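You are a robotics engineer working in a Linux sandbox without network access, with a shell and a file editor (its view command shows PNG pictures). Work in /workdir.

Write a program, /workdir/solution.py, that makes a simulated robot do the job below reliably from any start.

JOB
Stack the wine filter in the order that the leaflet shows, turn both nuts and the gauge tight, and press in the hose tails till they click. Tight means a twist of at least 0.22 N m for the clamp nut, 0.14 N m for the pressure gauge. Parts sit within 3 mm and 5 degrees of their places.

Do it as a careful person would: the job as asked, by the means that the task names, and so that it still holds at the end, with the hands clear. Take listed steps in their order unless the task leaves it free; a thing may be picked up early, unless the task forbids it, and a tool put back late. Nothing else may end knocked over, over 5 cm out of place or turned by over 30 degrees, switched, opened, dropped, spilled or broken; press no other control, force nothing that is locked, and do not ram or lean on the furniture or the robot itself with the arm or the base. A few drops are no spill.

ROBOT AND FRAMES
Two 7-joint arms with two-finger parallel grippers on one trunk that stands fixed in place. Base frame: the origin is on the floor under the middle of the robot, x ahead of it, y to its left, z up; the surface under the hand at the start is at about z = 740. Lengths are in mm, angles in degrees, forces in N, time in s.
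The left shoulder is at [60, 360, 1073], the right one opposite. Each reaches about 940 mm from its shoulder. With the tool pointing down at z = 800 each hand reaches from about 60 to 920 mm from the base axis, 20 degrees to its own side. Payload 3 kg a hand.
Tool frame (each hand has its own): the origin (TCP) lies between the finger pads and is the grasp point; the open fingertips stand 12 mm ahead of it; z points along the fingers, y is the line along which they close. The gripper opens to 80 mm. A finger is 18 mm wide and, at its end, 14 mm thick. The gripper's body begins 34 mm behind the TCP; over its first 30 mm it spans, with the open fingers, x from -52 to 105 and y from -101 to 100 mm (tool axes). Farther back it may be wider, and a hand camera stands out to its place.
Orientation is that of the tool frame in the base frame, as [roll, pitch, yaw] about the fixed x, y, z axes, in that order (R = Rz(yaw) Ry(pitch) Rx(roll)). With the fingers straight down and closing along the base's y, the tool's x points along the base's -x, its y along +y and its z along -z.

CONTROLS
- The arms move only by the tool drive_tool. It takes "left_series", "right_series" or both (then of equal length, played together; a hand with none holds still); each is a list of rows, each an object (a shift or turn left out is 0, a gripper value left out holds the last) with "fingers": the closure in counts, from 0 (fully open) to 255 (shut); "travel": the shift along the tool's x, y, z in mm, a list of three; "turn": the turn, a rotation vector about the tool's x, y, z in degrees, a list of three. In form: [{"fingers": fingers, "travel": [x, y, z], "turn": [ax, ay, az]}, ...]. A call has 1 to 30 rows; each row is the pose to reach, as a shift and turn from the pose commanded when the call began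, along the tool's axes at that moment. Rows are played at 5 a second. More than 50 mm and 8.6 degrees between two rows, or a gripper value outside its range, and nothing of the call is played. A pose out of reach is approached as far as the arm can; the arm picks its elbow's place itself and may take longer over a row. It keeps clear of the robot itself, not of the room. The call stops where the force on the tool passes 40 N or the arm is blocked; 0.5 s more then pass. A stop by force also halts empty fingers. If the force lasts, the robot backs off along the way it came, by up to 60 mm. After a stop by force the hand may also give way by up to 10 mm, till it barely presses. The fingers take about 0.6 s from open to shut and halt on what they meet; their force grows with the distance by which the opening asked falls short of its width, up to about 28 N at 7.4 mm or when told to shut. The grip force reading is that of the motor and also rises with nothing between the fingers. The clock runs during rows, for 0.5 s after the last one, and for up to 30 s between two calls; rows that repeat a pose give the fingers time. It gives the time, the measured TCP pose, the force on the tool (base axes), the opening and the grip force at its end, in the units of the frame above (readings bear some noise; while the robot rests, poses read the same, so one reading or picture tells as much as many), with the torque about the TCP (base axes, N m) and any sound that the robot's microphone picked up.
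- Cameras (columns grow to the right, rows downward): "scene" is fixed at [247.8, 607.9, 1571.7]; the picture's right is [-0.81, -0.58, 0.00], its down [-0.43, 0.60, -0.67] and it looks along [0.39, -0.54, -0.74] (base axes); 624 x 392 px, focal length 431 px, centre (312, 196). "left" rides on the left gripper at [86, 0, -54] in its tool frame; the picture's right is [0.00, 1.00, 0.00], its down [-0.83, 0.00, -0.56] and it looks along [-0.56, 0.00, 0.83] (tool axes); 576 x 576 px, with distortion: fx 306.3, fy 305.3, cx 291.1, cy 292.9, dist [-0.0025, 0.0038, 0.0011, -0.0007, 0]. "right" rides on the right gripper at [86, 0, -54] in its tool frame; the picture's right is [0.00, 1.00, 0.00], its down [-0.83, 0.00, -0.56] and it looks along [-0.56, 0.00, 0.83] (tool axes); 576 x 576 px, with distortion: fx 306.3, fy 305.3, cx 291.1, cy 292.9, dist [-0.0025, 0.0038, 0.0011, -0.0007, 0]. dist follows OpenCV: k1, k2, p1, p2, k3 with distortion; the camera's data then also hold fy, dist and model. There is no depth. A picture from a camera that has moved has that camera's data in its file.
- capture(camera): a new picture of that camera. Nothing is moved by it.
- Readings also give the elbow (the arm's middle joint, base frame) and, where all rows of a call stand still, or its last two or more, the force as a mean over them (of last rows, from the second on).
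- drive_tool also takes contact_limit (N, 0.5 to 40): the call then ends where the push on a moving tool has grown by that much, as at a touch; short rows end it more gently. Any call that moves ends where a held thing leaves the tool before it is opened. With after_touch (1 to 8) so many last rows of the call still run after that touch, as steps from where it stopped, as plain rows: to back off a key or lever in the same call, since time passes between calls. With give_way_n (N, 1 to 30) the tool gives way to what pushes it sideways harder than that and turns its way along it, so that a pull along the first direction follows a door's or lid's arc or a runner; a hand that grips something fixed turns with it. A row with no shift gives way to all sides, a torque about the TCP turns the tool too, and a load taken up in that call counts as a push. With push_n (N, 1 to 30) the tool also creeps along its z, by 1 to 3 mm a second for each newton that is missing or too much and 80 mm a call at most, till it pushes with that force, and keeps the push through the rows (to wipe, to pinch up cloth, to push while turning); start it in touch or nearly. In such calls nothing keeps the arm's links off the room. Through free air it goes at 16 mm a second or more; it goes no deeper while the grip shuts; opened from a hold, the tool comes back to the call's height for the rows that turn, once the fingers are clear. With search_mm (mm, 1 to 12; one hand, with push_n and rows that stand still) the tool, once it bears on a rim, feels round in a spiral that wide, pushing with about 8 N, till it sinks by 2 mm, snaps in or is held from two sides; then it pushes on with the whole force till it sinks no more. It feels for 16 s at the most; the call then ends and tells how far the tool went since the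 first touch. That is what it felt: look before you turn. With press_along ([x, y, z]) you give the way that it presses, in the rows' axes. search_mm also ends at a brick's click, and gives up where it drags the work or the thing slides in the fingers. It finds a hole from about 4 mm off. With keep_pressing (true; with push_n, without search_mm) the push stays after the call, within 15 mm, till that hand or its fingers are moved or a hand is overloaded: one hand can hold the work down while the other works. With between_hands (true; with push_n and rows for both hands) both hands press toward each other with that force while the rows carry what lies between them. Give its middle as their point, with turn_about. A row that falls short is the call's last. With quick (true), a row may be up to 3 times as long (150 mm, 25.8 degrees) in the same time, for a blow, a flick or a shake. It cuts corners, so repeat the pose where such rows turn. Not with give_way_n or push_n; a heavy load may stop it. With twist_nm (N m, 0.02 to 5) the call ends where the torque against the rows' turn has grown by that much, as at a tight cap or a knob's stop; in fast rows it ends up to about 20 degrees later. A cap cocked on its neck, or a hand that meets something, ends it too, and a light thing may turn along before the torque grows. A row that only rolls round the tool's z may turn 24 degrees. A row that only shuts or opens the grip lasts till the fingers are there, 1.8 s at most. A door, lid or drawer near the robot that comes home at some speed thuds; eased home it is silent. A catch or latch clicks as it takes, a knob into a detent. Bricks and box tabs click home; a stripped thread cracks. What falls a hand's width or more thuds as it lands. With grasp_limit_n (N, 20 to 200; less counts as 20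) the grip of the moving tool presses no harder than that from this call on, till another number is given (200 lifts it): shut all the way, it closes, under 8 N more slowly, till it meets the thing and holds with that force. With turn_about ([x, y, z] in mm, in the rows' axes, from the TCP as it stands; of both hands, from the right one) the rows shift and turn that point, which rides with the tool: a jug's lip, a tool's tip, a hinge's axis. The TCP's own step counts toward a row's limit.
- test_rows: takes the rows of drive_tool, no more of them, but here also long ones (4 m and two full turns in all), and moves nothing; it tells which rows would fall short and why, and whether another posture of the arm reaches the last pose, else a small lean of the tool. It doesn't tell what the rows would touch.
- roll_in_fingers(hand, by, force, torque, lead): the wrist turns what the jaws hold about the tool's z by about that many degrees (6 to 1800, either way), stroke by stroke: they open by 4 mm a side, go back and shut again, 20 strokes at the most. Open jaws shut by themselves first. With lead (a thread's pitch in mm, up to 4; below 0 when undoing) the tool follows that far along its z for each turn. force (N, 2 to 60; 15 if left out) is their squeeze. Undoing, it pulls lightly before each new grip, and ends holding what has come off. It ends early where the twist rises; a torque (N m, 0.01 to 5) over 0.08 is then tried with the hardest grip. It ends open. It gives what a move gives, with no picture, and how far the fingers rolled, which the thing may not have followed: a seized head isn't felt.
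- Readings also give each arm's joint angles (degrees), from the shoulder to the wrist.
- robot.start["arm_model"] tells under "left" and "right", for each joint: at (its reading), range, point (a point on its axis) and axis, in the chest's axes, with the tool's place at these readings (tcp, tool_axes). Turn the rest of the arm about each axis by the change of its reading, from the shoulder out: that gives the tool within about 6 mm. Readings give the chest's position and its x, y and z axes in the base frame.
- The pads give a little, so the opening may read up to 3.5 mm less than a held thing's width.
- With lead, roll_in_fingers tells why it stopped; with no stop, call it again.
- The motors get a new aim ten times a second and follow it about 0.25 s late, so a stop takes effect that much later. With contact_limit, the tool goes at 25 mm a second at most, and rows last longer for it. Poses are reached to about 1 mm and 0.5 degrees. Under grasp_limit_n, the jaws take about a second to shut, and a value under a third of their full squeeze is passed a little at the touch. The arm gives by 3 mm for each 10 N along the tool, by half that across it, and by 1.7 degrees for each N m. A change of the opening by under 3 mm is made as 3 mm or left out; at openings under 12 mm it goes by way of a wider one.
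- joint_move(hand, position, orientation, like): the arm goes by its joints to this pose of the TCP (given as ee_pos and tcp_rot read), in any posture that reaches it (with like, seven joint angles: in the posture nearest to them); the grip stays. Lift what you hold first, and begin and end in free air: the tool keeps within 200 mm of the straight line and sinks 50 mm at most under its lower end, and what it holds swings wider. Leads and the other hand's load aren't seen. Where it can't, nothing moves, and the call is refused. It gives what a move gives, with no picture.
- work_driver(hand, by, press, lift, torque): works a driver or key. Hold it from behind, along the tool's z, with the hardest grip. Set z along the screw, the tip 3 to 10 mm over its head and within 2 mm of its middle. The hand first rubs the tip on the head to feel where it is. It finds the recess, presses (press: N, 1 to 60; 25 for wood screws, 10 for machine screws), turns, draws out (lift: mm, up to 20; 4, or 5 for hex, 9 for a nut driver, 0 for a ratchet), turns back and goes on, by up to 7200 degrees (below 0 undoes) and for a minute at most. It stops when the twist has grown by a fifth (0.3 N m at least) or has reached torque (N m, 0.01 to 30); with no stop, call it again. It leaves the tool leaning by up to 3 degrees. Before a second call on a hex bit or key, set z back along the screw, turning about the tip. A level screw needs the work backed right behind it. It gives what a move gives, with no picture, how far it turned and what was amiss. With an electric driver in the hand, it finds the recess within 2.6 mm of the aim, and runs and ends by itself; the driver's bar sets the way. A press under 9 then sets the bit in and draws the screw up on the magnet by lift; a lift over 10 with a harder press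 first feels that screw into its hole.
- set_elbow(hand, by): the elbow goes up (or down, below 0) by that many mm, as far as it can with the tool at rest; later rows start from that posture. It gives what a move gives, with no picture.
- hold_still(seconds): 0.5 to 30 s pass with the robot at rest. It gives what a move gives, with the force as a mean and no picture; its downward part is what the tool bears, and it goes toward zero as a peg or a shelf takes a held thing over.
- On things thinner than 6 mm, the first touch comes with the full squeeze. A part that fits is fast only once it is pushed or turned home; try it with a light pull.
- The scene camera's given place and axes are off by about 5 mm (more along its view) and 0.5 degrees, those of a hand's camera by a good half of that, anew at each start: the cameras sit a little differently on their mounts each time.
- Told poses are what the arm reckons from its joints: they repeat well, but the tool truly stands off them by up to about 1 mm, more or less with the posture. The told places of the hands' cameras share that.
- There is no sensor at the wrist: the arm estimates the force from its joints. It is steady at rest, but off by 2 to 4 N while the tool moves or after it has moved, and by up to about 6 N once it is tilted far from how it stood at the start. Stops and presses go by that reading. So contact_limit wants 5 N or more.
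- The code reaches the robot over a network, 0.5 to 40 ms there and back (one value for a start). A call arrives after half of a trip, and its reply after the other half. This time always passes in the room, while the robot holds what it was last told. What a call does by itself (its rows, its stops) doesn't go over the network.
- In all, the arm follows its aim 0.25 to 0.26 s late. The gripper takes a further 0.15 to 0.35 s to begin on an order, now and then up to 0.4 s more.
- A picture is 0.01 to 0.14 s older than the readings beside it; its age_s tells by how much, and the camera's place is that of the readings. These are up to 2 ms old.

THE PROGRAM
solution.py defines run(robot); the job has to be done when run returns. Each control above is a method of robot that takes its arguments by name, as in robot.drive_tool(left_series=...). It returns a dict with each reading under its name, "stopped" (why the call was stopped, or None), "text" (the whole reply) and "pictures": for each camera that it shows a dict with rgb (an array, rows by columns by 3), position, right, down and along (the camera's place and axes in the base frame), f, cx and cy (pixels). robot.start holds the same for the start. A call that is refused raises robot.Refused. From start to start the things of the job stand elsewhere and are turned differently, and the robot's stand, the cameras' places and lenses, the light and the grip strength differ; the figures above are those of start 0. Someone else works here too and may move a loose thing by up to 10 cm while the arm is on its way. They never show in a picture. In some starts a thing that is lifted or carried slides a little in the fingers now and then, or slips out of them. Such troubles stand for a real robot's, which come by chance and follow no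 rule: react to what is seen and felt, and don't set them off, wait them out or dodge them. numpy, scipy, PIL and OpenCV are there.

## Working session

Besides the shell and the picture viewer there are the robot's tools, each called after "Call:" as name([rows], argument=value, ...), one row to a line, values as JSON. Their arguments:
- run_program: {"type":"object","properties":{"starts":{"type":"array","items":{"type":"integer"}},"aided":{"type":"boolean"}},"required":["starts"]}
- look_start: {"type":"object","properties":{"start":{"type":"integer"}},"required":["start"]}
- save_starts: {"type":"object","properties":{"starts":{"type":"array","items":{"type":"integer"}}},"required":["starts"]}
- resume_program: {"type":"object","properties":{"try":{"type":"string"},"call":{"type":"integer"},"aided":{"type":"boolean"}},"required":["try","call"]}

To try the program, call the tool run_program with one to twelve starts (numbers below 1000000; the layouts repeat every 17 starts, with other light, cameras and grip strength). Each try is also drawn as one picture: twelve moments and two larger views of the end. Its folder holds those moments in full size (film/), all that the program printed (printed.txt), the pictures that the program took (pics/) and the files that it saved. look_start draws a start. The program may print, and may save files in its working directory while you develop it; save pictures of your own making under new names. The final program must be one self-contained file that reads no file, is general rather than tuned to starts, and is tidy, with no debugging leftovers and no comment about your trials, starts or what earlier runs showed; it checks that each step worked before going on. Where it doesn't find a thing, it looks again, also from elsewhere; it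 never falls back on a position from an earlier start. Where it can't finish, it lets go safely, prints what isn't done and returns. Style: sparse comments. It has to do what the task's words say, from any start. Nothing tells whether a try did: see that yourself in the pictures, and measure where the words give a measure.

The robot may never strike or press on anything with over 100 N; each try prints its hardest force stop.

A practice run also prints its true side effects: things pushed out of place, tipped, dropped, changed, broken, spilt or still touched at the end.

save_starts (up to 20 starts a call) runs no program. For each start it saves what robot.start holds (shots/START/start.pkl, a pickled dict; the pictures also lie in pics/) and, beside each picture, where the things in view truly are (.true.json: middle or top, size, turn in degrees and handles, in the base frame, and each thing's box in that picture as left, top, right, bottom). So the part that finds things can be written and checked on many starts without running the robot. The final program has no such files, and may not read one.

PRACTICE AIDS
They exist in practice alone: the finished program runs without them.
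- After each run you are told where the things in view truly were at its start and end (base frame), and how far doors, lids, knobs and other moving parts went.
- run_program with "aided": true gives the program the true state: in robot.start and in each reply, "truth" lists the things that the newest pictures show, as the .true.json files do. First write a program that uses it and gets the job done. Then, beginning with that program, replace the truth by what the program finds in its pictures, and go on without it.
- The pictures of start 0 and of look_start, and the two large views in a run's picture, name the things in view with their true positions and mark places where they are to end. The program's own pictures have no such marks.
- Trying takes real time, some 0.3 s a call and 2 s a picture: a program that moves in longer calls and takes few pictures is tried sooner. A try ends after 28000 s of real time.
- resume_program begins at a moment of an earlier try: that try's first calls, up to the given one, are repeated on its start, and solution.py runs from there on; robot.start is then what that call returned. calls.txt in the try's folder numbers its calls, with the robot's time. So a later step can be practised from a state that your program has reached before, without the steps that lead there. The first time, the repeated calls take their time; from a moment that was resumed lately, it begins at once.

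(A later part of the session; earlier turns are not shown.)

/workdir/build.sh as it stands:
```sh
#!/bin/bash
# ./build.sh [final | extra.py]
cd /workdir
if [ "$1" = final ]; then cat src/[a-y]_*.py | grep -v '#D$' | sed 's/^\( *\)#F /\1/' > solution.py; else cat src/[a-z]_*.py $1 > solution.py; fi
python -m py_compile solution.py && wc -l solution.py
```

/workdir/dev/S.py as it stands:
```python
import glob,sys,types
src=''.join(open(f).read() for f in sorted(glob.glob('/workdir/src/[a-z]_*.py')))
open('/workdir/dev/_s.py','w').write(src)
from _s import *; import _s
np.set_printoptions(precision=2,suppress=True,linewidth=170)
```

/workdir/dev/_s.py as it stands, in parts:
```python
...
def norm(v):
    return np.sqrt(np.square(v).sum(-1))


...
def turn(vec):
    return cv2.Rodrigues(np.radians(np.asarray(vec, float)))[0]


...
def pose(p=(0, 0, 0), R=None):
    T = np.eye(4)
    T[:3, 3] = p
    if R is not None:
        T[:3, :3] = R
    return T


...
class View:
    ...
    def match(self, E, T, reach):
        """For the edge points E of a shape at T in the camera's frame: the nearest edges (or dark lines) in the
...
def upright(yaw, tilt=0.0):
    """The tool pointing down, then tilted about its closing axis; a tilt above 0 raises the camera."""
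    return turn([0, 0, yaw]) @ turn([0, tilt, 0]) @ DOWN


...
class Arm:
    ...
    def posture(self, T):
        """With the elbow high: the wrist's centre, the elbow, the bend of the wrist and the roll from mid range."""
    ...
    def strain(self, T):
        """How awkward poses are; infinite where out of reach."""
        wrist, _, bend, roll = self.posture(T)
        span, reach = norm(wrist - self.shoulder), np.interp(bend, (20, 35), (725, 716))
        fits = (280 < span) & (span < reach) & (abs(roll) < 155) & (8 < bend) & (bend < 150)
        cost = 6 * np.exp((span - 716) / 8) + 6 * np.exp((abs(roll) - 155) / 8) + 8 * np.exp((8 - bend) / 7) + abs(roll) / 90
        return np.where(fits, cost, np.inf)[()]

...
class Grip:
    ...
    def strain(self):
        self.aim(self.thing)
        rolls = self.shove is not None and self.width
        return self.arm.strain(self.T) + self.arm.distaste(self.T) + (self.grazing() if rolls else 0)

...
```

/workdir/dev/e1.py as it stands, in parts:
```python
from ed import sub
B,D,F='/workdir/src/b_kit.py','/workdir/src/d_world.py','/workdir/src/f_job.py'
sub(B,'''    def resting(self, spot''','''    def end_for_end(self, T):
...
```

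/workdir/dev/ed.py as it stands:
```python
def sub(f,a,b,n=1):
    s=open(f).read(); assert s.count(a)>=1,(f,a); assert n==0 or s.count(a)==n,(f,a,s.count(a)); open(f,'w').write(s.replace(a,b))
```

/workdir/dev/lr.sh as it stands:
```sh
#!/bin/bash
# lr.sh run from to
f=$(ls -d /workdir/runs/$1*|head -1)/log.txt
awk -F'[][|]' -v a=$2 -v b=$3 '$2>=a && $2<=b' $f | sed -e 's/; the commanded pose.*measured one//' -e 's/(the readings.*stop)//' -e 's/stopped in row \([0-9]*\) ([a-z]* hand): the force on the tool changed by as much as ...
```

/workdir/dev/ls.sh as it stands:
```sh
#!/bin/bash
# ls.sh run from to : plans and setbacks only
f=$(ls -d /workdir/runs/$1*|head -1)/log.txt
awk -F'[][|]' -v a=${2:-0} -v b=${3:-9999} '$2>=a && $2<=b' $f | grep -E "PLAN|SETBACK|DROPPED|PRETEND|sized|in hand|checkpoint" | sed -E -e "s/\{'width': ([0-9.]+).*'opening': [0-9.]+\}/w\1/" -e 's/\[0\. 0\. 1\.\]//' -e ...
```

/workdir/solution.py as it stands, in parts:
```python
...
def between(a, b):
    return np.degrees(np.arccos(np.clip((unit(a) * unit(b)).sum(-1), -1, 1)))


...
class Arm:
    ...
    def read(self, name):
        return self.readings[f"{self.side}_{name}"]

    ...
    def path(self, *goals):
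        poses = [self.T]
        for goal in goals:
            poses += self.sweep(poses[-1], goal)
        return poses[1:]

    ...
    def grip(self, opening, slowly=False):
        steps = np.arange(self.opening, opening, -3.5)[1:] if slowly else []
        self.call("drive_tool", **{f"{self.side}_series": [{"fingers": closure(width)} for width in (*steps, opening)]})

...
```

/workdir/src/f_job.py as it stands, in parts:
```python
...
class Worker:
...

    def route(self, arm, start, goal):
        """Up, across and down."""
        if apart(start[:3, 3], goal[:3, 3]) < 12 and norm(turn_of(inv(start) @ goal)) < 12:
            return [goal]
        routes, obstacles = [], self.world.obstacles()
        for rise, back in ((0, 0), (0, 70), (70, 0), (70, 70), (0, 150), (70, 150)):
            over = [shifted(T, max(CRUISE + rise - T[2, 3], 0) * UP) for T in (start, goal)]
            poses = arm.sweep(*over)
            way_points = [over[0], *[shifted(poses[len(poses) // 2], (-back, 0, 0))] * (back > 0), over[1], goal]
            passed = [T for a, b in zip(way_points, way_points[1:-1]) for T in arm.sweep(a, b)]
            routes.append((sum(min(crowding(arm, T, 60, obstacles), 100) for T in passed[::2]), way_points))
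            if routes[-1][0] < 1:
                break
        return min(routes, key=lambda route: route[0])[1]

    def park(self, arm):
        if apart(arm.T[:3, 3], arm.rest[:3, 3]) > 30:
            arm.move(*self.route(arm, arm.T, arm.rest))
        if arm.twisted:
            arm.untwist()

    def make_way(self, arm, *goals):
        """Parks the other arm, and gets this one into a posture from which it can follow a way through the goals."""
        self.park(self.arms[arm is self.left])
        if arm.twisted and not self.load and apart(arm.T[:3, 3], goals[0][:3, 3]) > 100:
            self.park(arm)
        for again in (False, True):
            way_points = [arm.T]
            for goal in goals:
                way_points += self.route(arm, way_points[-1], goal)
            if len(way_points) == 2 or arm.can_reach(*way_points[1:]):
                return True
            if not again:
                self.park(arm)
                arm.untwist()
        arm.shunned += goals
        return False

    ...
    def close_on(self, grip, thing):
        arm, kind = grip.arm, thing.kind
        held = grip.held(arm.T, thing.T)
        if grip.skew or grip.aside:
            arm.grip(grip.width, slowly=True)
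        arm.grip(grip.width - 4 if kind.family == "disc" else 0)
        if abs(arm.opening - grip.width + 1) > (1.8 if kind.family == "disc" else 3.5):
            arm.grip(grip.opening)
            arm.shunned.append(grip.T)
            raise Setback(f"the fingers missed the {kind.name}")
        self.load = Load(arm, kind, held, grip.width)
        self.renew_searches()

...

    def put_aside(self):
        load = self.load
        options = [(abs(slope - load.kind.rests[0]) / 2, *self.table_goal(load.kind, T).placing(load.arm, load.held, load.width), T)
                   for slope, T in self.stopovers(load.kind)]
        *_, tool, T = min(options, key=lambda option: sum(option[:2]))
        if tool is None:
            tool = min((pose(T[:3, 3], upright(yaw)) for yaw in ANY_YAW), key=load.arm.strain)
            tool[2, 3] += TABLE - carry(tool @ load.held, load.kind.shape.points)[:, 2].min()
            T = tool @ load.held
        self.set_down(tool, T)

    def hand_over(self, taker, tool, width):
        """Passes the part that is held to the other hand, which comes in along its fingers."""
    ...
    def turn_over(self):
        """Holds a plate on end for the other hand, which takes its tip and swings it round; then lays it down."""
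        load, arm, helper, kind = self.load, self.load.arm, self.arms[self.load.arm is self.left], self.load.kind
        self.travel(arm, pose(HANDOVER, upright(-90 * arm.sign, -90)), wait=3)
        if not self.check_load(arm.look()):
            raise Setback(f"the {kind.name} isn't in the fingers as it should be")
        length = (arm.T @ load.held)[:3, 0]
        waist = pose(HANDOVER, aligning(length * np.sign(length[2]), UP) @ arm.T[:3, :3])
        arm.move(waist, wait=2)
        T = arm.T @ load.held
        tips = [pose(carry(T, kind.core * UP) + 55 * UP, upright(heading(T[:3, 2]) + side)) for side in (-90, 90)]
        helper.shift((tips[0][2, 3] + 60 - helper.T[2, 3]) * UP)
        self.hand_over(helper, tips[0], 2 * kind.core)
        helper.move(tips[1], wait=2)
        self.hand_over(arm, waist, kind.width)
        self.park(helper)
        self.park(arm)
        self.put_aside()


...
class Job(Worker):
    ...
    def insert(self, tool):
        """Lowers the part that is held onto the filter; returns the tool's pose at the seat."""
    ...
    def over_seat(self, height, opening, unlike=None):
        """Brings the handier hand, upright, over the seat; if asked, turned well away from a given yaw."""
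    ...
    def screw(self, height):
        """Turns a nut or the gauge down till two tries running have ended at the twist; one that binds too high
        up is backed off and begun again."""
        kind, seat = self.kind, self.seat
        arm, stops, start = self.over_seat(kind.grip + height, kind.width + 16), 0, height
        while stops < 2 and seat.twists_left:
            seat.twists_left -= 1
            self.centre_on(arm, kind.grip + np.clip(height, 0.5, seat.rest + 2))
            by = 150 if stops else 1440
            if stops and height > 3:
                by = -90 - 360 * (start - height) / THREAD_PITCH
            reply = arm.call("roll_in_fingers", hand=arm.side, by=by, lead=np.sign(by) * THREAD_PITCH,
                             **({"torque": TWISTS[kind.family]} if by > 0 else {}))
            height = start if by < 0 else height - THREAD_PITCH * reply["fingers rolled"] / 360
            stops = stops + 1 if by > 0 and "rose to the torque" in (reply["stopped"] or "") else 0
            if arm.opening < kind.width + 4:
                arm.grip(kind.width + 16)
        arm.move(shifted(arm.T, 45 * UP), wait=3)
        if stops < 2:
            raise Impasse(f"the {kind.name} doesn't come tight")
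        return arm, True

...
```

```bash
cd /workdir && grep -l crack runs/035*/log.txt; for s in $(seq 306 317); do echo -n "$s grip $(grep -E "drive 1 255" runs/035_start$s/log.txt | sed -E 's/.* w ([0-9.]+) ([0-9.]+) q.*/\2/' | sed -n 3p) : "; grep "roll_" runs/035_start$s/log.txt | sed -E "s/.*\. (.) roll.*'by': (-?[0-9.]+).*\] (the twist)?.*'fingers rolled': (-?[0-9]+).*/\1\4\3/; s/the twist/*/" | tr '\n' ' '; echo; done; dev/lr.sh 035_start312 561 603 330 | sed -E 's/ F \[[^]]*\]//' | grep -v "\] [a-z]* \(disc\|plate\|tail\)\|world\|test_" | cut -c1-290
```

```text
306 grip 37.80 : r1010 r900 r286* r1* r1030 r900 r260* r150 r1* r150 r30* r108* r222* r150 r1* r1* r1050 r11* r1* 
307 grip 35.30 : l1110 l900 l184* l1* l1120 l900 l184* l1* l83* l103* l1052* l2* 
308 grip 34.70 : l1110 l900 l184* l1* r1010 r900 r260* r1* l2* l63* r1000 r64* r2* 
309 grip 28.10 : l1120 l900 l184* l1* r1010 r900 r261* r1* r16* r1* r1020 r42* r1* 
310 grip 31.00 : r990 r900 r311* r1* r1010 r900 r281* r1* r103* r115* l1053* l2* 
311 grip 31.70 : l1110 l900 l184* l1* r1010 r900 r260* r1* l61* l88* r1010 r65* r2* 
312 grip 35.10 : r1010 r900 r300* r2* l1130 l900 l180* l1* l1* l1* r1040 r22* r2* 
313 grip 38.30 : r1010 r900 r301* r2* r1030 r900 r276* r2* r126* r85* l1062* l2* 
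314 grip 28.00 : l1120 l900 l183* l1* r1000 r900 r260* r1* l210* l29* l1052* l1* 
315 grip 29.90 : l1080 l900 l209* l1* r1010 r900 r261* r2* r22* r1* r1020 r42* r1* 
316 grip 33.80 : r1010 r900 r286* r150 r297* r121* r1020 r900 r301* r1* r186* r150 r194* r29* r1040 r21* r2* 
317 grip 41.40 : l1120 l900 l184* l1* r1000 r900 r308* r1* l21* l1* r1010 r87* r1* 
[561|1374] PLAN red tail 88.31 left [715.93 52.94 755.55]y-9.4l[ 3.27 19.73] {'width': 21.6, 'lift': 0.0, 'gap': 4.0, 'skew': -12.0, 'short': 0.0, 'aside': 1.0, 'opening': 80.0} [ 0.34 -0.06 0.94] None [400. 4.85 755.55]y-90.0l[20. -0.] stopover [400. 25. 750.8]r[ 69.28 69.28 -69.28]
[564|1405] . l joint 1 {'position': [400.0, 520.0, 1060.0], 'like': [-25.20112364547507, -30.0, 0.0, 140.0, 0.0, 70.0, -25.201123645475064], 'orientation': [180.0, 0.0, 180.0]} [ 400.1 519.7 1060.1]y0.1l[ 0.3 -0.2] w 79.90 0.00 q [-30 -30 4 150 2 60 -27] 
[565|1405] SETBACK the left arm fell short
[565|1405] PLAN red tail 88.55 left [712.74 28.33 757.7 ]y-153.4l[0. 0.] {'width': 21.6, 'lift': 4.5, 'gap': 4.0, 'skew': 24.0, 'short': 0.0, 'aside': 0.0, 'opening': 37.9} [0. 0. 1.] None [400.9 -4.85 757.64]y-90.0l[0. 7.5] stopover [400. -25. 750.8]r[-69.28 69.28 69.28]
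[568|1441] . l drive 25 134 [710.7 27.2 874.1]y-153.4l[-0.27 0.31] w 37.80 0.00 q [ 10 48 23 80 -20 57 -116] 
[570|1442] . l drive 4 134 [711.9 28.4 799.3]y-152.8l[ 0.14 -0.27] w 37.80 0.10 q [ 12 55 20 78 -22 50 -115] 
[571|1442] faces (90.52 0.63 41.82)
[571|1442] sized red tail [716.26 30.28 750.9 ] slope 90.52 [0.58 0.63]
[571|1442] laid [716.32 30.29 750.84] [0.6 0.62]
[572|1444] . l drive 2 [712.3 29. 782.1]y-152.8l[-0.36 0.26] w 37.80 0.00 q [ 12 57 20 77 -22 50 -115] 
[573|1444] . l drive 2 [712.5 28.6 777.1]y-152.8l[-0.36 0.26] w 37.80 0.10 q [ 12 58 20 77 -22 49 -115] 
[574|1446] . l drive 3 {'contact_limit': 8} [712.5 28.6 757.8]y-152.8l[-0.36 0.26] w 37.80 0.00 q [ 12 60 20 76 -22 48 -115] 
[575|1448] . l drive 5 146 [712.6 28.6 757.9]y-152.8l[-0.36 0.26] w 25.10 22.40 q [ 12 60 20 76 -22 48 -115] 
[576|1449] . l drive 1 255 [712.6 28.6 757.9]y-152.8l[-0.36 0.26] w 25.10 34.50 q [ 12 60 20 76 -22 48 -115] 
[577|1450] . l drive 1 134 [712.6 28.6 757.8]y-152.8l[-0.36 0.26] w 38.10 0.00 q [ 12 60 20 76 -22 48 -115] 
[577|1450] SETBACK the fingers missed the red tail
[578|1451] . l drive 3 [710. 26.7 873.8]y-153.3l[-0.27 0.31] w 38.10 0.10 q [ 10 48 23 80 -20 56 -116] 
[579|1452] . l drive 2 [710.5 26.9 955.4]y-153.3l[-0.36 0.27] w 38.10 0.00 q [ 9 42 25 78 -18 64 -117] 
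[581|1456] . l drive 15 0 [718. 21.1 989.7]y-80.2l[15.09 2.5 ] w 79.90 0.10 q [ 26 50 8 53 -18 87 -46] 
[584|1462] . l drive 24 0 [720.4 37.2 990.1]y65.1l[-13.65 6.45] w 79.90 0.10 q [25 39 -4 74 19 69 80] 
[585|1462] PLAN red tail 93.61 right [713.48 26.83 759.08]y-150.6l[-4.91 8.71] {'width': 21.6, 'lift': 4.5, 'gap': 4.0, 'skew': 24.0, 'short': 0.0, 'aside': 0.0, 'opening': 37.9} [0. 0. 1.] None [401.08 4.85 759.01]y89.3l[10.03 7.42] stopover [400. 25. 750.8]r[ 69.28 69.28 -69.28]
[586|1495] . l drive 15 [ 399.3 520. 1059.4]y0.1l[ 0.1 -0.3] w 79.90 0.10 q [ 1 -33 -24 150 -15 61 -13] 
[588|1496] . r joint 1 {'position': [400.0, -520.0, 1060.0], 'like': [-25.20112364547507, -30.0, 0.0, 140.0, 0.0, 70.0, -25.201123645475064], 'orientation': [180.0, 0.0, 180.0]} [ 399.9 -519.9 1060.5]y-0.2l[-0.1 -0.1] w 59.90 0.10 q [-30 -30 4 150 2 60 -27] 
[589|1496] PLAN red tail 107.19 left [713.48 26.83 755.55]y-150.6l[-9.82 17.42] {'width': 21.6, 'lift': 0.0, 'gap': 4.0, 'skew': 24.0, 'short': 0.0, 'aside': 0.0, 'opening': 37.9} [0. 0. 1.] None [400. -4.85 755.55]y-90.0l[-20. -0.] stopover [400. -25. 750.8]r[-69.28 69.28 69.28]
[592|1532] . l drive 25 134 [712. 25.4 870.3]y-150.8l[-9.9 17.72] w 38.30 0.20 q [ 24 56 -2 60 18 77 -134] 
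[594|1534] . l drive 4 134 [713.1 27.4 797.7]y-150.8l[-9.47 17.16] w 38.30 0.00 q [ 25 63 -3 59 19 72 -136] 
[595|1534] faces (90.91 0.64 41.72)
[595|1534] sized red tail [716.87 28.68 750.42] slope 90.91 [0.62 0.64]
[595|1534] laid [717.26 28.85 750.71] [0.6 0.6]
[596|1535] . l drive 2 [712.9 27.5 779.4]y-150.8l[-9.9 17.72] w 38.30 0.10 q [ 25 65 -3 57 20 72 -136] 
[597|1536] . l drive 2 [712.9 27. 775.1]y-150.9l[-9.96 17.69] w 38.30 0.00 q [ 25 66 -3 57 20 71 -136] 
[598|1537] . l drive 3 {'contact_limit': 8} [713.6 26.8 755.4]y-150.9l[-9.96 17.69] w 38.30 0.00 q [ 24 68 -2 55 19 71 -136] 
[599|1540] . l drive 5 144 [713.6 26.8 755.3]y-150.9l[-9.87 17.74] w 25.10 20.60 q [ 24 68 -2 55 19 71 -136] 
[600|1541] . l drive 1 255 [713.6 26.8 755.3]y-150.9l[-9.87 17.74] w 25.10 34.40 q [ 24 68 -2 55 19 71 -136] 
[601|1542] . l drive 1 134 [713.5 26.8 755.3]y-150.9l[-9.87 17.74] w 38.10 0.00 q [ 24 68 -2 55 19 71 -136] 
[601|1542] SETBACK the fingers missed the red tail
[602|1543] . l drive 3 [711.4 25.1 870.4]y-150.8l[-9.85 17.63] w 38.10 0.10 q [ 25 56 -4 60 20 77 -134] 
[603|1544] . l drive 2 [710.9 25.9 955.1]y-150.8l[-9.85 17.63] w 38.10 0.10 q [ 25 51 -3 57 18 85 -132] 
```

```bash
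cd /workdir && for s in 306 313; do n=$(grep "fell short" runs/035_start$s/log.txt | sed -E 's/^\[([0-9]+)\|.*/\1/'); dev/ls.sh 035_start$s $((n-30)) $((n+20)) 200;  dev/lr.sh 035_start$s $((n-5)) $((n+8)) 420 | sed -E 's/ F \[[^]]*\]//' | cut -c1-400; echo; done; dev/ls.sh 035_start307 130 300 180;  dev/ls.sh 035_start316 280 400 180
```

```text
[590|1403] checkpoint 590 16
[591|1405] PLAN green tail 34 right [ 859 -480 760]y-71.8l[-28 -9] w21 None [ 588 -100 787]y179.2l[ -0 -59] 
[597|1413] sized green tail [ 859 -480 751] slope 90 [0 0]
[607|1430] in hand [-0 0 -0] [-0 -0 -0 ] 0 0.68
[608|1432] SETBACK the right arm fell short
[612|1439] in hand [-0 0 0] [-0 0 -0] 0 0.69
[624|1463] PLAN green tail 24 right [440. -1. 756]y90.0l[30. -0.] w21 None [ 595 -106 787]y-113.4l[ 55 -23 ] 
[603|1423] . r joint 1 {'position': [400.0, -520.0, 1060.0], 'like': [-25.20112364547507, -30.0, 0.0, 140.0, 0.0, 70.0, -25.201123645475064], 'orientation': [180.0, 0.0, 180.0]} [ 399.7 -519.8 1059.5]y-0.1l[-0. -0.1] w 20.50 38.10 q [-30 -30 4 150 3 60 -27] 
[604|1423] . r test_ 27 [ 399.7 -519.8 1059.5]y-0.1l[-0. -0.1] w 20.50 38.10 q [-30 -30 4 150 3 60 -27] {'every row is in reach': ''}
[605|1428] . r drive 24 [ 572.7 -134.5 963.7]y164.9l[ -0.73 -55.09] w 20.50 38.10 q [-75 -48 97 148 -24 -26 -91] 
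[606|1430] . r drive 5 [ 587. -100.8 955. ]y179.3l[ -0.75 -59.9 ] w 20.50 37.90 q [-75 -60 99 143 -24 -28 -95] 
[607|1430] in hand [-0.19 0.44 -0.59] [-0.04 -0.16 -0.6 ] 0.68 0.68
[607|1430] base [662.9 -49.17 739.89]r[-0.01 -0. -0.78] moved [-0.69 0.8 -0.08] [0.9] 66.00
[608|1432] . r drive 7 [ 586.5 -101.2 848.5]y178.7l[ -1.23 -60.39] w 20.50 37.90 q [-81 -73 114 139 -5 -33 -96] {'right hand out of reach, approached as far as the arm can': 'row 4 (row 4: joint 6 at its end (1 is at the shoulder); short by 38.0 mm and 1.0 degrees)'}
[608|1432] SETBACK the right arm fell short
[609|1433] . r drive 3 [ 587.4 -101.2 955.2]y178.7l[ -1.23 -60.29] w 20.50 38.30 q [ -75 -58 101 144 -17 -27 -102] 
[610|1433] . r test_ 22 [ 587.4 -101.2 955.2]y178.7l[ -1.23 -60.29] w 20.50 38.30 q [ -75 -58 101 144 -17 -27 -102] {'every row is in reach': ''}
[611|1439] . r drive 25 [441. -0.3 795.3]y87.4l[29.62 6.53] w 20.50 38.00 q [-100 -33 140 130 89 45 -119] 
[612|1439] in hand [-0.01 0.13 0.21] [-0.01 0.06 -0.17] 0.69 0.69
[613|1440] . r drive 2 [441.3 -1.9 772.7]y87.4l[29.62 6.53] w 20.50 38.00 q [-101 -37 141 129 93 46 -121] 
[614|1442] . r drive 9 {'contact_limit': 7} [442. -1.2 760.7]y87.4l[29.62 6.53] w 20.50 38.10 q [-101 -39 142 128 94 46 -122] TOUCH 9; the commanded pose now lies on the row's line, as far along as the tool got 
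[615|1444] . r drive 1 161 [442. -1.2 760.7]y87.4l[29.62 6.53] w 29.60 0.00 q [-101 -39 142 128 94 46 -122] 
[616|1445] . r drive 2 [441.2 -1.4 810.4]y87.4l[29.62 6.53] w 29.60 0.10 q [ -97 -31 137 131 87 45 -117] 

[546|1246] in hand [-0 0 0] [-0 0 -0] 0 0.68
[548|1248] in hand [-0 0 0] [-0 -0 -0] 0 0.70
[559|1267] checkpoint 559 16
[560|1268] PLAN green tail 42 right [ 776 -471 760]y67.9l[ 27 -11] w21 None [ 537 -100 786]y-179.7l[ 0 -60] 
[568|1286] sized green tail [ 777 -470 750] slope 90 [0 0]
[575|1297] in hand [-0 0 0] [-0. -0 -0] 0 0.65
[576|1299] SETBACK the right arm fell short
[580|1306] in hand [0 0 0] [-0 -0 -0] 0 0.66
[592|1329] PLAN green tail 24 right [400. -1. 756]y90.0l[30. -0.] w21 None [ 545 -105 786 ]y-112.2l[ 55 -22] 
[571|1289] . r drive 3 {'contact_limit': 8} [ 777.1 -471.2 760.5]y67.5l[ 27.78 -11.34] w 30.00 0.20 q [ -23 57 12 82 30 43 -106] 
[572|1290] . r drive 1 255 [ 777. -471.2 760.3]y67.4l[ 27.76 -11.38] w 20.50 37.60 q [ -23 57 12 82 30 43 -106] 
[573|1290] . r test_ 23 [ 777. -471.2 760.3]y67.4l[ 27.76 -11.38] w 20.50 37.60 q [ -23 57 12 82 30 43 -106] {'every row is in reach': ''}
[574|1297] . r drive 25 [ 536.6 -101.8 954.8]y-179.7l[ 0.74 -60.2 ] w 20.50 37.90 q [ 106 40 -64 150 28 -31 -149] 
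[575|1297] in hand [-0.38 0.41 0.01] [-0. -0.12 -0.02] 0.65 0.65
[575|1297] base [611.99 -49.63 739.23]r[-0. -0. 0.21] moved [-0.03 -1.35 -0.05] [0.8] 66.50
[576|1299] . r drive 7 [ 535.8 -102.6 884.1]y179.9l[ -0.4 -60.2] w 20.50 38.30 q [ 106 62 -66 149 5 -33 -112] {'right hand out of reach, approached as far as the arm can': 'row 3 (row 3: joint 6 at its end (1 is at the shoulder); short by 37.0 mm and 0.0 degrees)'}
[576|1299] SETBACK the right arm fell short
[577|1300] . r drive 2 [ 536. -103.1 954.6]y180.0l[ -0.41 -60.2 ] w 20.50 37.90 q [ 113 52 -77 152 0 -27 -117] 
[578|1300] . r test_ 22 [ 536. -103.1 954.6]y180.0l[ -0.41 -60.2 ] w 20.50 37.90 q [ 113 52 -77 152 0 -27 -117] {'every row is in reach': ''}
[579|1306] . r drive 25 [402.1 -1.1 794.9]y88.0l[29.96 6.87] w 20.50 37.70 q [ 164 -40 -129 144 -2 1 -61] 
[580|1306] in hand [0.01 0.43 0.12] [-0.04 -0.02 -0.56] 0.66 0.66
[581|1307] . r drive 2 [401.3 -0.9 773.3]y87.5l[30.12 6.5 ] w 20.50 37.90 q [ 164 -46 -135 141 -36 0 -34] 
[582|1310] . r drive 10 {'contact_limit': 7} [401.3 -0.8 761.2]y87.5l[30.02 6.61] w 20.50 38.10 q [ 163 -50 -137 138 -51 1 -23] TOUCH 10; the commanded pose now lies on the row's line, as far along as the tool got 
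[583|1311] . r drive 1 161 [401.3 -0.8 761.1]y87.5l[30.02 6.61] w 29.40 0.00 q [ 163 -50 -137 138 -51 1 -23] 
[584|1312] . r drive 2 [401.5 -0.7 811.1]y87.6l[29.91 6.56] w 29.40 0.10 q [ 154 -46 -126 142 -48 7 -24] 

[131|235] checkpoint 131 2
[132|236] PLAN white disc 10 left [ 614. -100 764. ]y-90.0l[0. 0.] w47 None [613 200 801 ]y-45.0l[-0 0. ] 
[139|252] sized white disc [ 613 -100 759] slope 0 [0 0]
[146|261] in hand [-0 0 -0] [-0 0 0. ] 0 0.59
[148|263] in hand [ 0 -0 -0 ] [ 0 -0 -0. ] 0 0.61
[159|274] checkpoint 159 3
[160|275] PLAN yellow plate 14 left [492 444 754]y-126.5l[-8 5] w58 None [612 200 801]y-74.9l[-9 -2] 
[166|284] sized yellow plate [492 443 747] slope 179 [0 0]
[166|284] SETBACK the yellow plate has moved
[168|286] PLAN yellow plate inf [681 350 740. ]r[ 0. 0. 173] 
[168|286] SETBACK there is no way to get at the yellow plate
[174|302] PLAN yellow plate 16 left [436 420 754]y-126.6l[-8 5] w58 None [612 200 801]y-74.9l[-9 -2] 
[183|323] sized yellow plate [437 420 747] slope 0 [0 0]
[189|332] in hand [-0 0 0] [ 0 -0 0] 0 0.48
[191|334] in hand [ 0 0 -0] [ 0 0 -0] 0 0.66
[203|351] checkpoint 203 4
[204|352] PLAN black disc 7 left [ 546 -202 764. ]y-105.0l[0. 0.] w47 None [612 200 815]y-45.0l[-0 0] 
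[210|365] sized black disc [ 546 -203 758] slope 0 [0 0 ]
[217|373] in hand [-0 0 -0] [0 0 0. ] 0 0.66
[219|375] in hand [ 0 0 -0] [ 0 0 -0. ] 0 0.62
[233|389] checkpoint 233 5
[234|390] PLAN blue plate 156 left [702 282 763 ]y-150.0l[0. 0.] w0 [ 63 -63 0. ] [766 218 763 ]y-150.0l[0. 0.] 
[243|422] PLAN blue plate 50 left [763 224 762 ]y-45.1l[0. 0.] w58 None [763 224 762 ]y-45.1l[0. 0.] 
[249|440] sized blue plate [764 225 756 ] slope 173 [0 0]
[255|450] in hand [-0 0 0] [-0 0 0] 0 0.47
[273|488] in hand [0 0 1] [-0 -4 -1] 0 0.15
[277|494] PLAN blue plate 10 left [400. -80. 754]y-164.8l[0. 0.] w58 None [612 199 816]y-74.9l[-0 -0] 
[284|506] sized blue plate [400 -79 747] slope 0 [0 0]
[290|515] in hand [-0 0 2] [ 0 -0 -2] 0 0.16
[292|517] in hand [-0 -0. 0] [ 0 -0 -0. ] 0 0.76
[300|529] checkpoint 300 6
[287|434] checkpoint 287 8
[288|435] PLAN brown disc 17 right [ 547 -260 759]y15.0l[0. 0.] w47 None [613 -0 846]y45.1l[-0 0] 
[295|449] sized brown disc [ 547 -263 758] slope 0 [0 0]
[302|457] in hand [-0 -0 -0] [ 0 -0 0] 0 0.68
[304|459] in hand [-0 -0 0] [-0 0 -0] 0 0.63
[313|470] checkpoint 313 9
[314|471] PLAN head plate 6 left [415 -76 754 ]y-58.3l[0. 0.] w58 None [613 -0 846]y-74.9l[-0 0. ] 
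[321|485] sized head plate [416 -76 752] slope 0 [0 0]
[327|493] in hand [-0 0 0 ] [-0. -0 -0] 0 0.59
[329|496] in hand [ 0. -0 -0] [ 0 -0 0] 0 0.60
[336|506] checkpoint 336 10
[337|508] PLAN spacer 7 right [ 798 -406 755. ]y-0.0l[0. 0.] w22 None [614 65 861]y30.1l[-0 -0. ] 
[344|521] sized spacer [ 799 -406 748] slope 0 [0 0]
[350|530] in hand [-0 0 -0] [ 0 -0 0. ] 0 0.73
[352|531] in hand [-0 0. -0] [-0 -0 -0. ] 0 0.70
[360|541] checkpoint 360 11
[361|542] PLAN spacer 12 right [ 707 -391 760. ]y30.0l[0. 0.] w22 None [613 -65 861]y30.0l[-0 -0] 
[367|553] sized spacer [ 707 -391 753] slope 0 [0 0]
[369|556] SETBACK the fingers met something over the spacer
[377|567] PLAN spacer 11 right [ 707 -391 760. ]y120.0l[0. 0.] w22 None [613 -65 861]y30.0l[-0 -0] 
[383|583] sized spacer [ 707 -391 752] slope 0 [0 0]
[389|592] in hand [-0 0 -0] [-0 -0 0. ] 0 0.64
[391|594] in hand [ 0 0. -0 ] [-0 -0 -0. ] 0 0.66
[398|604] checkpoint 398 12
[399|605] PLAN nut 1 right [ 783 -511 757. ]y30.0l[0. 0.] w33 None [613 64 886 ]y29.9l[-0 -0] 
```

```bash
cd /workdir/dev && cat > t21.py <<'E'
from S import *
import re
class R: start={}
j=Job(R)
for p in ((587,-101),(537,-101)):
  for z in (955,850,787):
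    T=pose((*p,z),turn([-0.7,-60,0])@upright(179)); w,e,bend,roll=j.right.posture(T); print(p,z,'strain',round(float(j.right.strain(T)),1),'span',round(norm(w-j.right.shoulder)),'bend',round(bend),'roll',round(roll),w.round(),e.round())
# all logged poses: the model against the joints
rows=[]
for f in glob.glob('/workdir/runs/03[1-5]*/log.txt')+glob.glob('/workdir/runs/02[5-9]*/log.txt'):
    for l in open(f):
        m=re.match(r'\[(\d+)\|\d+\]     \. (.) drive .*?\[([-\d. ]+)\]y([-\d.]+)l\[([-\d. ]+)\].* q \[([-\d ]+)\](.*)',l)
        if m:
            T=pose(np.array(m.group(3).split(),float),turn(np.r_[np.array(m.group(5).split(),float),0])@upright(float(m.group(4))))
            A=j.left if m.group(2)=='l' else j.right; w,e,bend,roll=A.posture(T); q=np.array(m.group(6).split(),float)
            rows.append((norm(w-A.shoulder),bend,q[5],q[3],abs(q[2]),'out of reach' in m.group(7)))
rows=np.array(rows); print(len(rows))
for lo,hi in ((0,300),(300,330),(330,360),(360,400),(400,450),(450,550),(550,800)):
    print(lo,hi,end=' | ')
    for b0,b1 in ((0,15),(15,25),(25,40),(40,180)):
        s=rows[(rows[:,0]>=lo)&(rows[:,0]<hi)&(rows[:,1]>=b0)&(rows[:,1]<b1)]
        print(f'b{b0}: n{len(s)} short{int(s[:,5].sum())} twisted{(s[:,4]>70).sum()}',end=' | ')
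    print()
E
python t21.py
```

```text
(587, -101) 955 strain 0.4 span 434 bend 31 roll -5 [ 441. -156. 1117.] [ 177. -297. 1371.]
(587, -101) 850 strain 0.3 span 451 bend 39 roll -22 [ 448. -135. 1023.] [ 235. -258. 1329.]
(587, -101) 787 strain 0.4 span 468 bend 43 roll -28 [ 449. -125.  963.] [ 267. -235. 1293.]
(537, -101) 955 strain 0.3 span 393 bend 34 roll -7 [ 392. -154. 1118.] [ 146. -307. 1384.]
(537, -101) 850 strain 0.3 span 411 bend 42 roll -24 [ 398. -131. 1024.] [ 210. -259. 1345.]
(537, -101) 787 strain 0.4 span 429 bend 47 roll -31 [ 400. -121.  964.] [ 245. -230. 1309.]
21135
0 300 | b0: n3 short0 twisted0 | b15: n14 short0 twisted10 | b25: n5 short0 twisted0 | b40: n9 short0 twisted0 | 
300 330 | b0: n0 short0 twisted0 | b15: n35 short0 twisted11 | b25: n20 short1 twisted6 | b40: n43 short0 twisted4 | 
330 360 | b0: n6 short0 twisted4 | b15: n57 short0 twisted3 | b25: n24 short0 twisted4 | b40: n1183 short0 twisted109 | 
360 400 | b0: n36 short1 twisted8 | b15: n70 short0 twisted0 | b25: n92 short0 twisted6 | b40: n116 short0 twisted34 | 
400 450 | b0: n52 short0 twisted3 | b15: n597 short0 twisted60 | b25: n352 short1 twisted50 | b40: n337 short1 twisted23 | 
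450 550 | b0: n16 short2 twisted0 | b15: n652 short0 twisted53 | b25: n4019 short1 twisted309 | b40: n3130 short0 twisted238 | 
550 800 | b0: n10 short0 twisted0 | b15: n87 short0 twisted0 | b25: n1379 short0 twisted115 | b40: n8791 short0 twisted716 | 
```

```bash
cd /workdir && python - <<'E'
import sys; sys.path.insert(0,'/workdir/dev')
from ed import sub
F='/workdir/src/f_job.py'
sub(F,'''        self.hand_over(arm, waist, kind.width)
        self.park(helper)
        self.park(arm)
''','''        self.hand_over(arm, waist, kind.width)
''')
sub(F,'''    def put_aside(self):
        load = self.load
''','''    def put_aside(self):
        load = self.load
        self.park(self.other(load.arm))
        if load.arm.twisted:
            self.park(load.arm)
''')
sub(F,'''        load, arm, helper, kind = self.load, self.load.arm, self.arms[self.load.arm is self.left], self.load.kind
''','''        load, arm, helper, kind = self.load, self.load.arm, self.other(self.load.arm), self.load.kind
''')
sub(F,'self.park(self.arms[arm is self.left])','self.park(self.other(arm))',2)
sub(F,'''    def route(self, arm, start, goal):''','''    def other(self, arm):
        return self.right if arm is self.left else self.left

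    def route(self, arm, start, goal):''')
sub(F,'''        if abs(arm.opening - grip.width + 1) > (1.8 if kind.family == "disc" else 3.5):
''','''        slack = 1.8 if kind.family == "disc" else 3.5
        if not -slack < arm.opening - grip.width + 1 < slack + abs(grip.skew) / 6:
''')
sub(F,'''        """Turns a nut or the gauge down till two tries running have ended at the twist; one that binds too high
        up is backed off and begun again."""
        kind, seat = self.kind, self.seat
        arm, stops, start = self.over_seat(kind.grip + height, kind.width + 16), 0, height
        while stops < 2 and seat.twists_left:
''','''        """Turns a nut or the gauge down till the twist has been reached twice running, or three times if the
        fingers slip in between. One that binds too high up is backed off and begun again."""
        kind, seat = self.kind, self.seat
        arm, start = self.over_seat(kind.grip + height, kind.width + 16), height
        stops, tight = [False], False
        while not tight and seat.twists_left:
''')
sub(F,'''            by = 150 if stops else 1440
            if stops and height > 3:
''','''            by = 150 if stops[-1] else 1440
            if stops[-1] and height > 3:
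''')
sub(F,'''            stops = stops + 1 if by > 0 and "rose to the torque" in (reply["stopped"] or "") else 0
''','''            stops = stops + ["rose to the torque" in (reply["stopped"] or "")] if by > 0 else [False]
            tight = all(stops[-2:]) or sum(stops) > 2
''')
sub(F,'''        if stops < 2:
''','''        if not tight:
''')
E
./build.sh final && cp solution.py final_0410.py && grep -n "#" solution.py; grep -n "note(\|show(\|trace(\|inject\|probe_next\|checkpoint\|resume\|open(" solution.py; python -m pyflakes solution.py 2>&1 | head; awk 'length>140' solution.py | wc -l; sed -n '/^    def screw/,/^    def fit(/p' solution.py; tail -32 solution.py
```

```text
1997 solution.py
19:# ---------------------------------------------------------------- geometry
110:# ---------------------------------------------------------------- shapes
112:# Bounds of log brightness, red over green and yellow over blue, all against the table top.
242:# ---------------------------------------------------------------- the kit
424:# The leaflet's x runs up the page and its y to the page's left, from the middle of its lower edge.
444:# ---------------------------------------------------------------- pictures
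670:# ---------------------------------------------------------------- the table top
892:# ---------------------------------------------------------------- the arms
1079:# ---------------------------------------------------------------- planning
1257:# ---------------------------------------------------------------- the robot at the table
1624:# ---------------------------------------------------------------- the job
1981:                # The second nut squeezes the stack, which may ease the first.
python3.13: No module named pyflakes
1
    def screw(self, height):
        """Turns a nut or the gauge down till the twist has been reached twice running, or three times if the
        fingers slip in between. One that binds too high up is backed off and begun again."""
        kind, seat = self.kind, self.seat
        arm, start = self.over_seat(kind.grip + height, kind.width + 16), height
        stops, tight = [False], False
        while not tight and seat.twists_left:
            seat.twists_left -= 1
            self.centre_on(arm, kind.grip + np.clip(height, 0.5, seat.rest + 2))
            by = 150 if stops[-1] else 1440
            if stops[-1] and height > 3:
                by = -90 - 360 * (start - height) / THREAD_PITCH
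            reply = arm.call("roll_in_fingers", hand=arm.side, by=by, lead=np.sign(by) * THREAD_PITCH,
                             **({"torque": TWISTS[kind.family]} if by > 0 else {}))
            height = start if by < 0 else height - THREAD_PITCH * reply["fingers rolled"] / 360
            stops = stops + ["rose to the torque" in (reply["stopped"] or "")] if by > 0 else [False]
            tight = all(stops[-2:]) or sum(stops) > 2
            if arm.opening < kind.width + 4:
                arm.grip(kind.width + 16)
        arm.move(shifted(arm.T, 45 * UP), wait=3)
        if not tight:
            raise Impasse(f"the {kind.name} doesn't come tight")
        return arm, True

    def fit(self):
            except Setback as setback:
                print(f"Setback: {setback}.")
        raise Impasse("there were too many setbacks")

    def turn_to(self, kind):
        self.kind, self.seat, self.last_seen = kind, Seat(self.world, kind), None
        self.left.shunned, self.right.shunned = [], []
        self.renew_searches()

    def assemble(self):
        self.persist(self.get_bearings, 3)
        for name in LEAFLET_ORDER:
            self.turn_to(KINDS[name])
            self.persist(self.fit, 12)
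            if name == "nut" and self.world.count("nut") == 2:
                # The second nut squeezes the stack, which may ease the first.
                self.turn_to(self.kind)
                self.persist(lambda: self.screw(0.0), 3)


def run(robot):
    job = Job(robot)
    try:
        job.assemble()
    except Exception as reason:
        print(f"Giving up: {reason}.")
    try:
        job.persist(lambda: [job.park(arm) for arm in job.arms], 3)
    except Impasse:
        print("The hands couldn't be parked.")
    undone = LEAFLET_ORDER[len(job.world.built):]
    print("Not done: " + ", ".join(undone) if undone else "The filter is assembled.")
```

```bash
cd /workdir && cat > dev/lint.py <<'E'
import ast,builtins,re,symtable
src=open('/workdir/solution.py').read(); tree=ast.parse(src)
top=symtable.symtable(src,'s','exec'); known={s.get_name() for s in top.get_symbols() if s.is_assigned() or s.is_imported() or s.is_namespace()}|set(dir(builtins))
def walk(t):
    for s in t.get_symbols():
        if s.is_global() and s.is_referenced() and s.get_name() not in known: print('undefined',t.get_name(),s.get_name())
    for c in t.get_children(): walk(c)
walk(top)
for f in ast.walk(tree):
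    if isinstance(f,ast.FunctionDef):
        st={n.id for n in ast.walk(f) if isinstance(n,ast.Name) and isinstance(n.ctx,ast.Store)}|{a.arg for a in f.args.args}
        ld={n.id for n in ast.walk(f) if isinstance(n,ast.Name) and isinstance(n.ctx,ast.Load)}
        for n in st-ld-{'_','self'}: print('unused local',f.name,n)
        if len(re.findall(r'\b'+f.name+r'\b',src))<2 and f.name not in('run','__init__'): print('unused def',f.name)
for n in known-set(dir(builtins)):
    if len(re.findall(r'\b'+n+r'\b',src))<2 and n!='run': print('unused global',n)
attrs={n.attr for n in ast.walk(tree) if isinstance(n,ast.Attribute) and isinstance(n.ctx,ast.Store)}-{n.attr for n in ast.walk(tree) if isinstance(n,ast.Attribute) and isinstance(n.ctx,ast.Load)}
print('write-only attrs',attrs)
E
python dev/lint.py; awk 'length>132 {print FILENAME": "FNR": "length": "$0}' solution.py
```

```text
unused local find_tray radius
write-only attrs set()
solution.py: 988: 133:         return sum(60 * np.exp(-norm(turn_of(inv(other) @ T)) / 15) for other in self.shunned if apart(T[:3, 3], other[:3, 3]) < 100)
solution.py: 996: 134:             likely = self.posture(goal)[3] - roll + wrap(heading(goal[:3, 3] - self.shoulder) - heading(start[:3, 3] - self.shoulder))
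solution.py: 1069: 136:         like = [-self.sign * heading(self.rest[:3, 3] - self.shoulder), -30, 0, 140, 0, 70, self.sign * self.posture(self.rest)[3] - 45]
solution.py: 1082: 137: HAND_MARGINS = np.r_[np.tile(np.interp(FINGER.points[:, 2], (-18, 8), (2, 0.5)), 2), np.interp(PALM.points[:, 2], (-160, -110), (10, 2))]
solution.py: 1181: 134:         straight = aligning(axis, axis * ((1, 0, 1) if abs(axis[1]) < 0.6 else (0, 1, 0) if abs(axis[1]) > 0.9 else 1)) @ held[:3, :3]
solution.py: 1209: 139:         coming, self.away = cheapest([(0, UP), (3, -self.T[:3, 2])], lambda away: worst(np.outer((30, 65, STAND_OFF), away), self.opening))
solution.py: 1226: 138:                 (((0, 0, BOSS), 23.8, floor + HEAD), lattice(every_way, TILTS[:5]), fits[:2] * (kind.name == "head plate"))] * (not rough)
solution.py: 1234: 140:         ways = [(((0, 0, kind.core), *hold[1:]), lattice(lengthwise, TILTS), [(*fit, *offset) for fit in fits[1::2] for offset in offsets]),
solution.py: 1394: 133:                                  for d in sorted(lattice((0, -6, 6), (0, -6, 6), (0, -5, 5)), key=norm)), lambda fit: fit[1][0], 0.6)
solution.py: 1467: 134:         thing = min(world.loose + [Thing(kind, pose())], key=lambda t: apart(t.middle, grip.thing.middle) + 99 * (t.kind is not kind))
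solution.py: 1664: 151:         obstacles = [(shape, T) for shape, T in self.world.obstacles() if shape is not self.kind.shape or apart(T[:3, 3], self.world.base[:3, 3]) > 80]
```

```bash
cd /workdir && ls && wc -l solution.py src/*.py && cmp solution.py final_0410.py && python dev/lint.py | head -40 && awk 'length>130 {print FILENAME": "FNR": "length}' src/[a-y]_*.py
```

```text
__pycache__
build.sh
dev
final_0255.py
final_0410.py
pics
resume.pkl
runs
shots
solution.py
src
src_bak_0230
start0
view
  1997 solution.py
   241 src/a_core.py
   202 src/b_kit.py
   226 src/c_see.py
   222 src/d_world.py
   366 src/e_arm.py
   769 src/f_job.py
    93 src/z_dev.py
  4116 total
unused local find_tray radius
write-only attrs set()
src/e_arm.py: 98: 133
src/e_arm.py: 106: 134
src/e_arm.py: 179: 136
src/e_arm.py: 192: 137
src/e_arm.py: 291: 134
src/e_arm.py: 319: 139
src/e_arm.py: 336: 138
src/e_arm.py: 344: 140
src/e_arm.py: 355: 132
src/f_job.py: 139: 133
src/f_job.py: 145: 132
src/f_job.py: 150: 160
src/f_job.py: 165: 132
src/f_job.py: 201: 131
src/f_job.py: 221: 134
src/f_job.py: 341: 132
src/f_job.py: 421: 151
src/f_job.py: 447: 297
src/f_job.py: 600: 197
```

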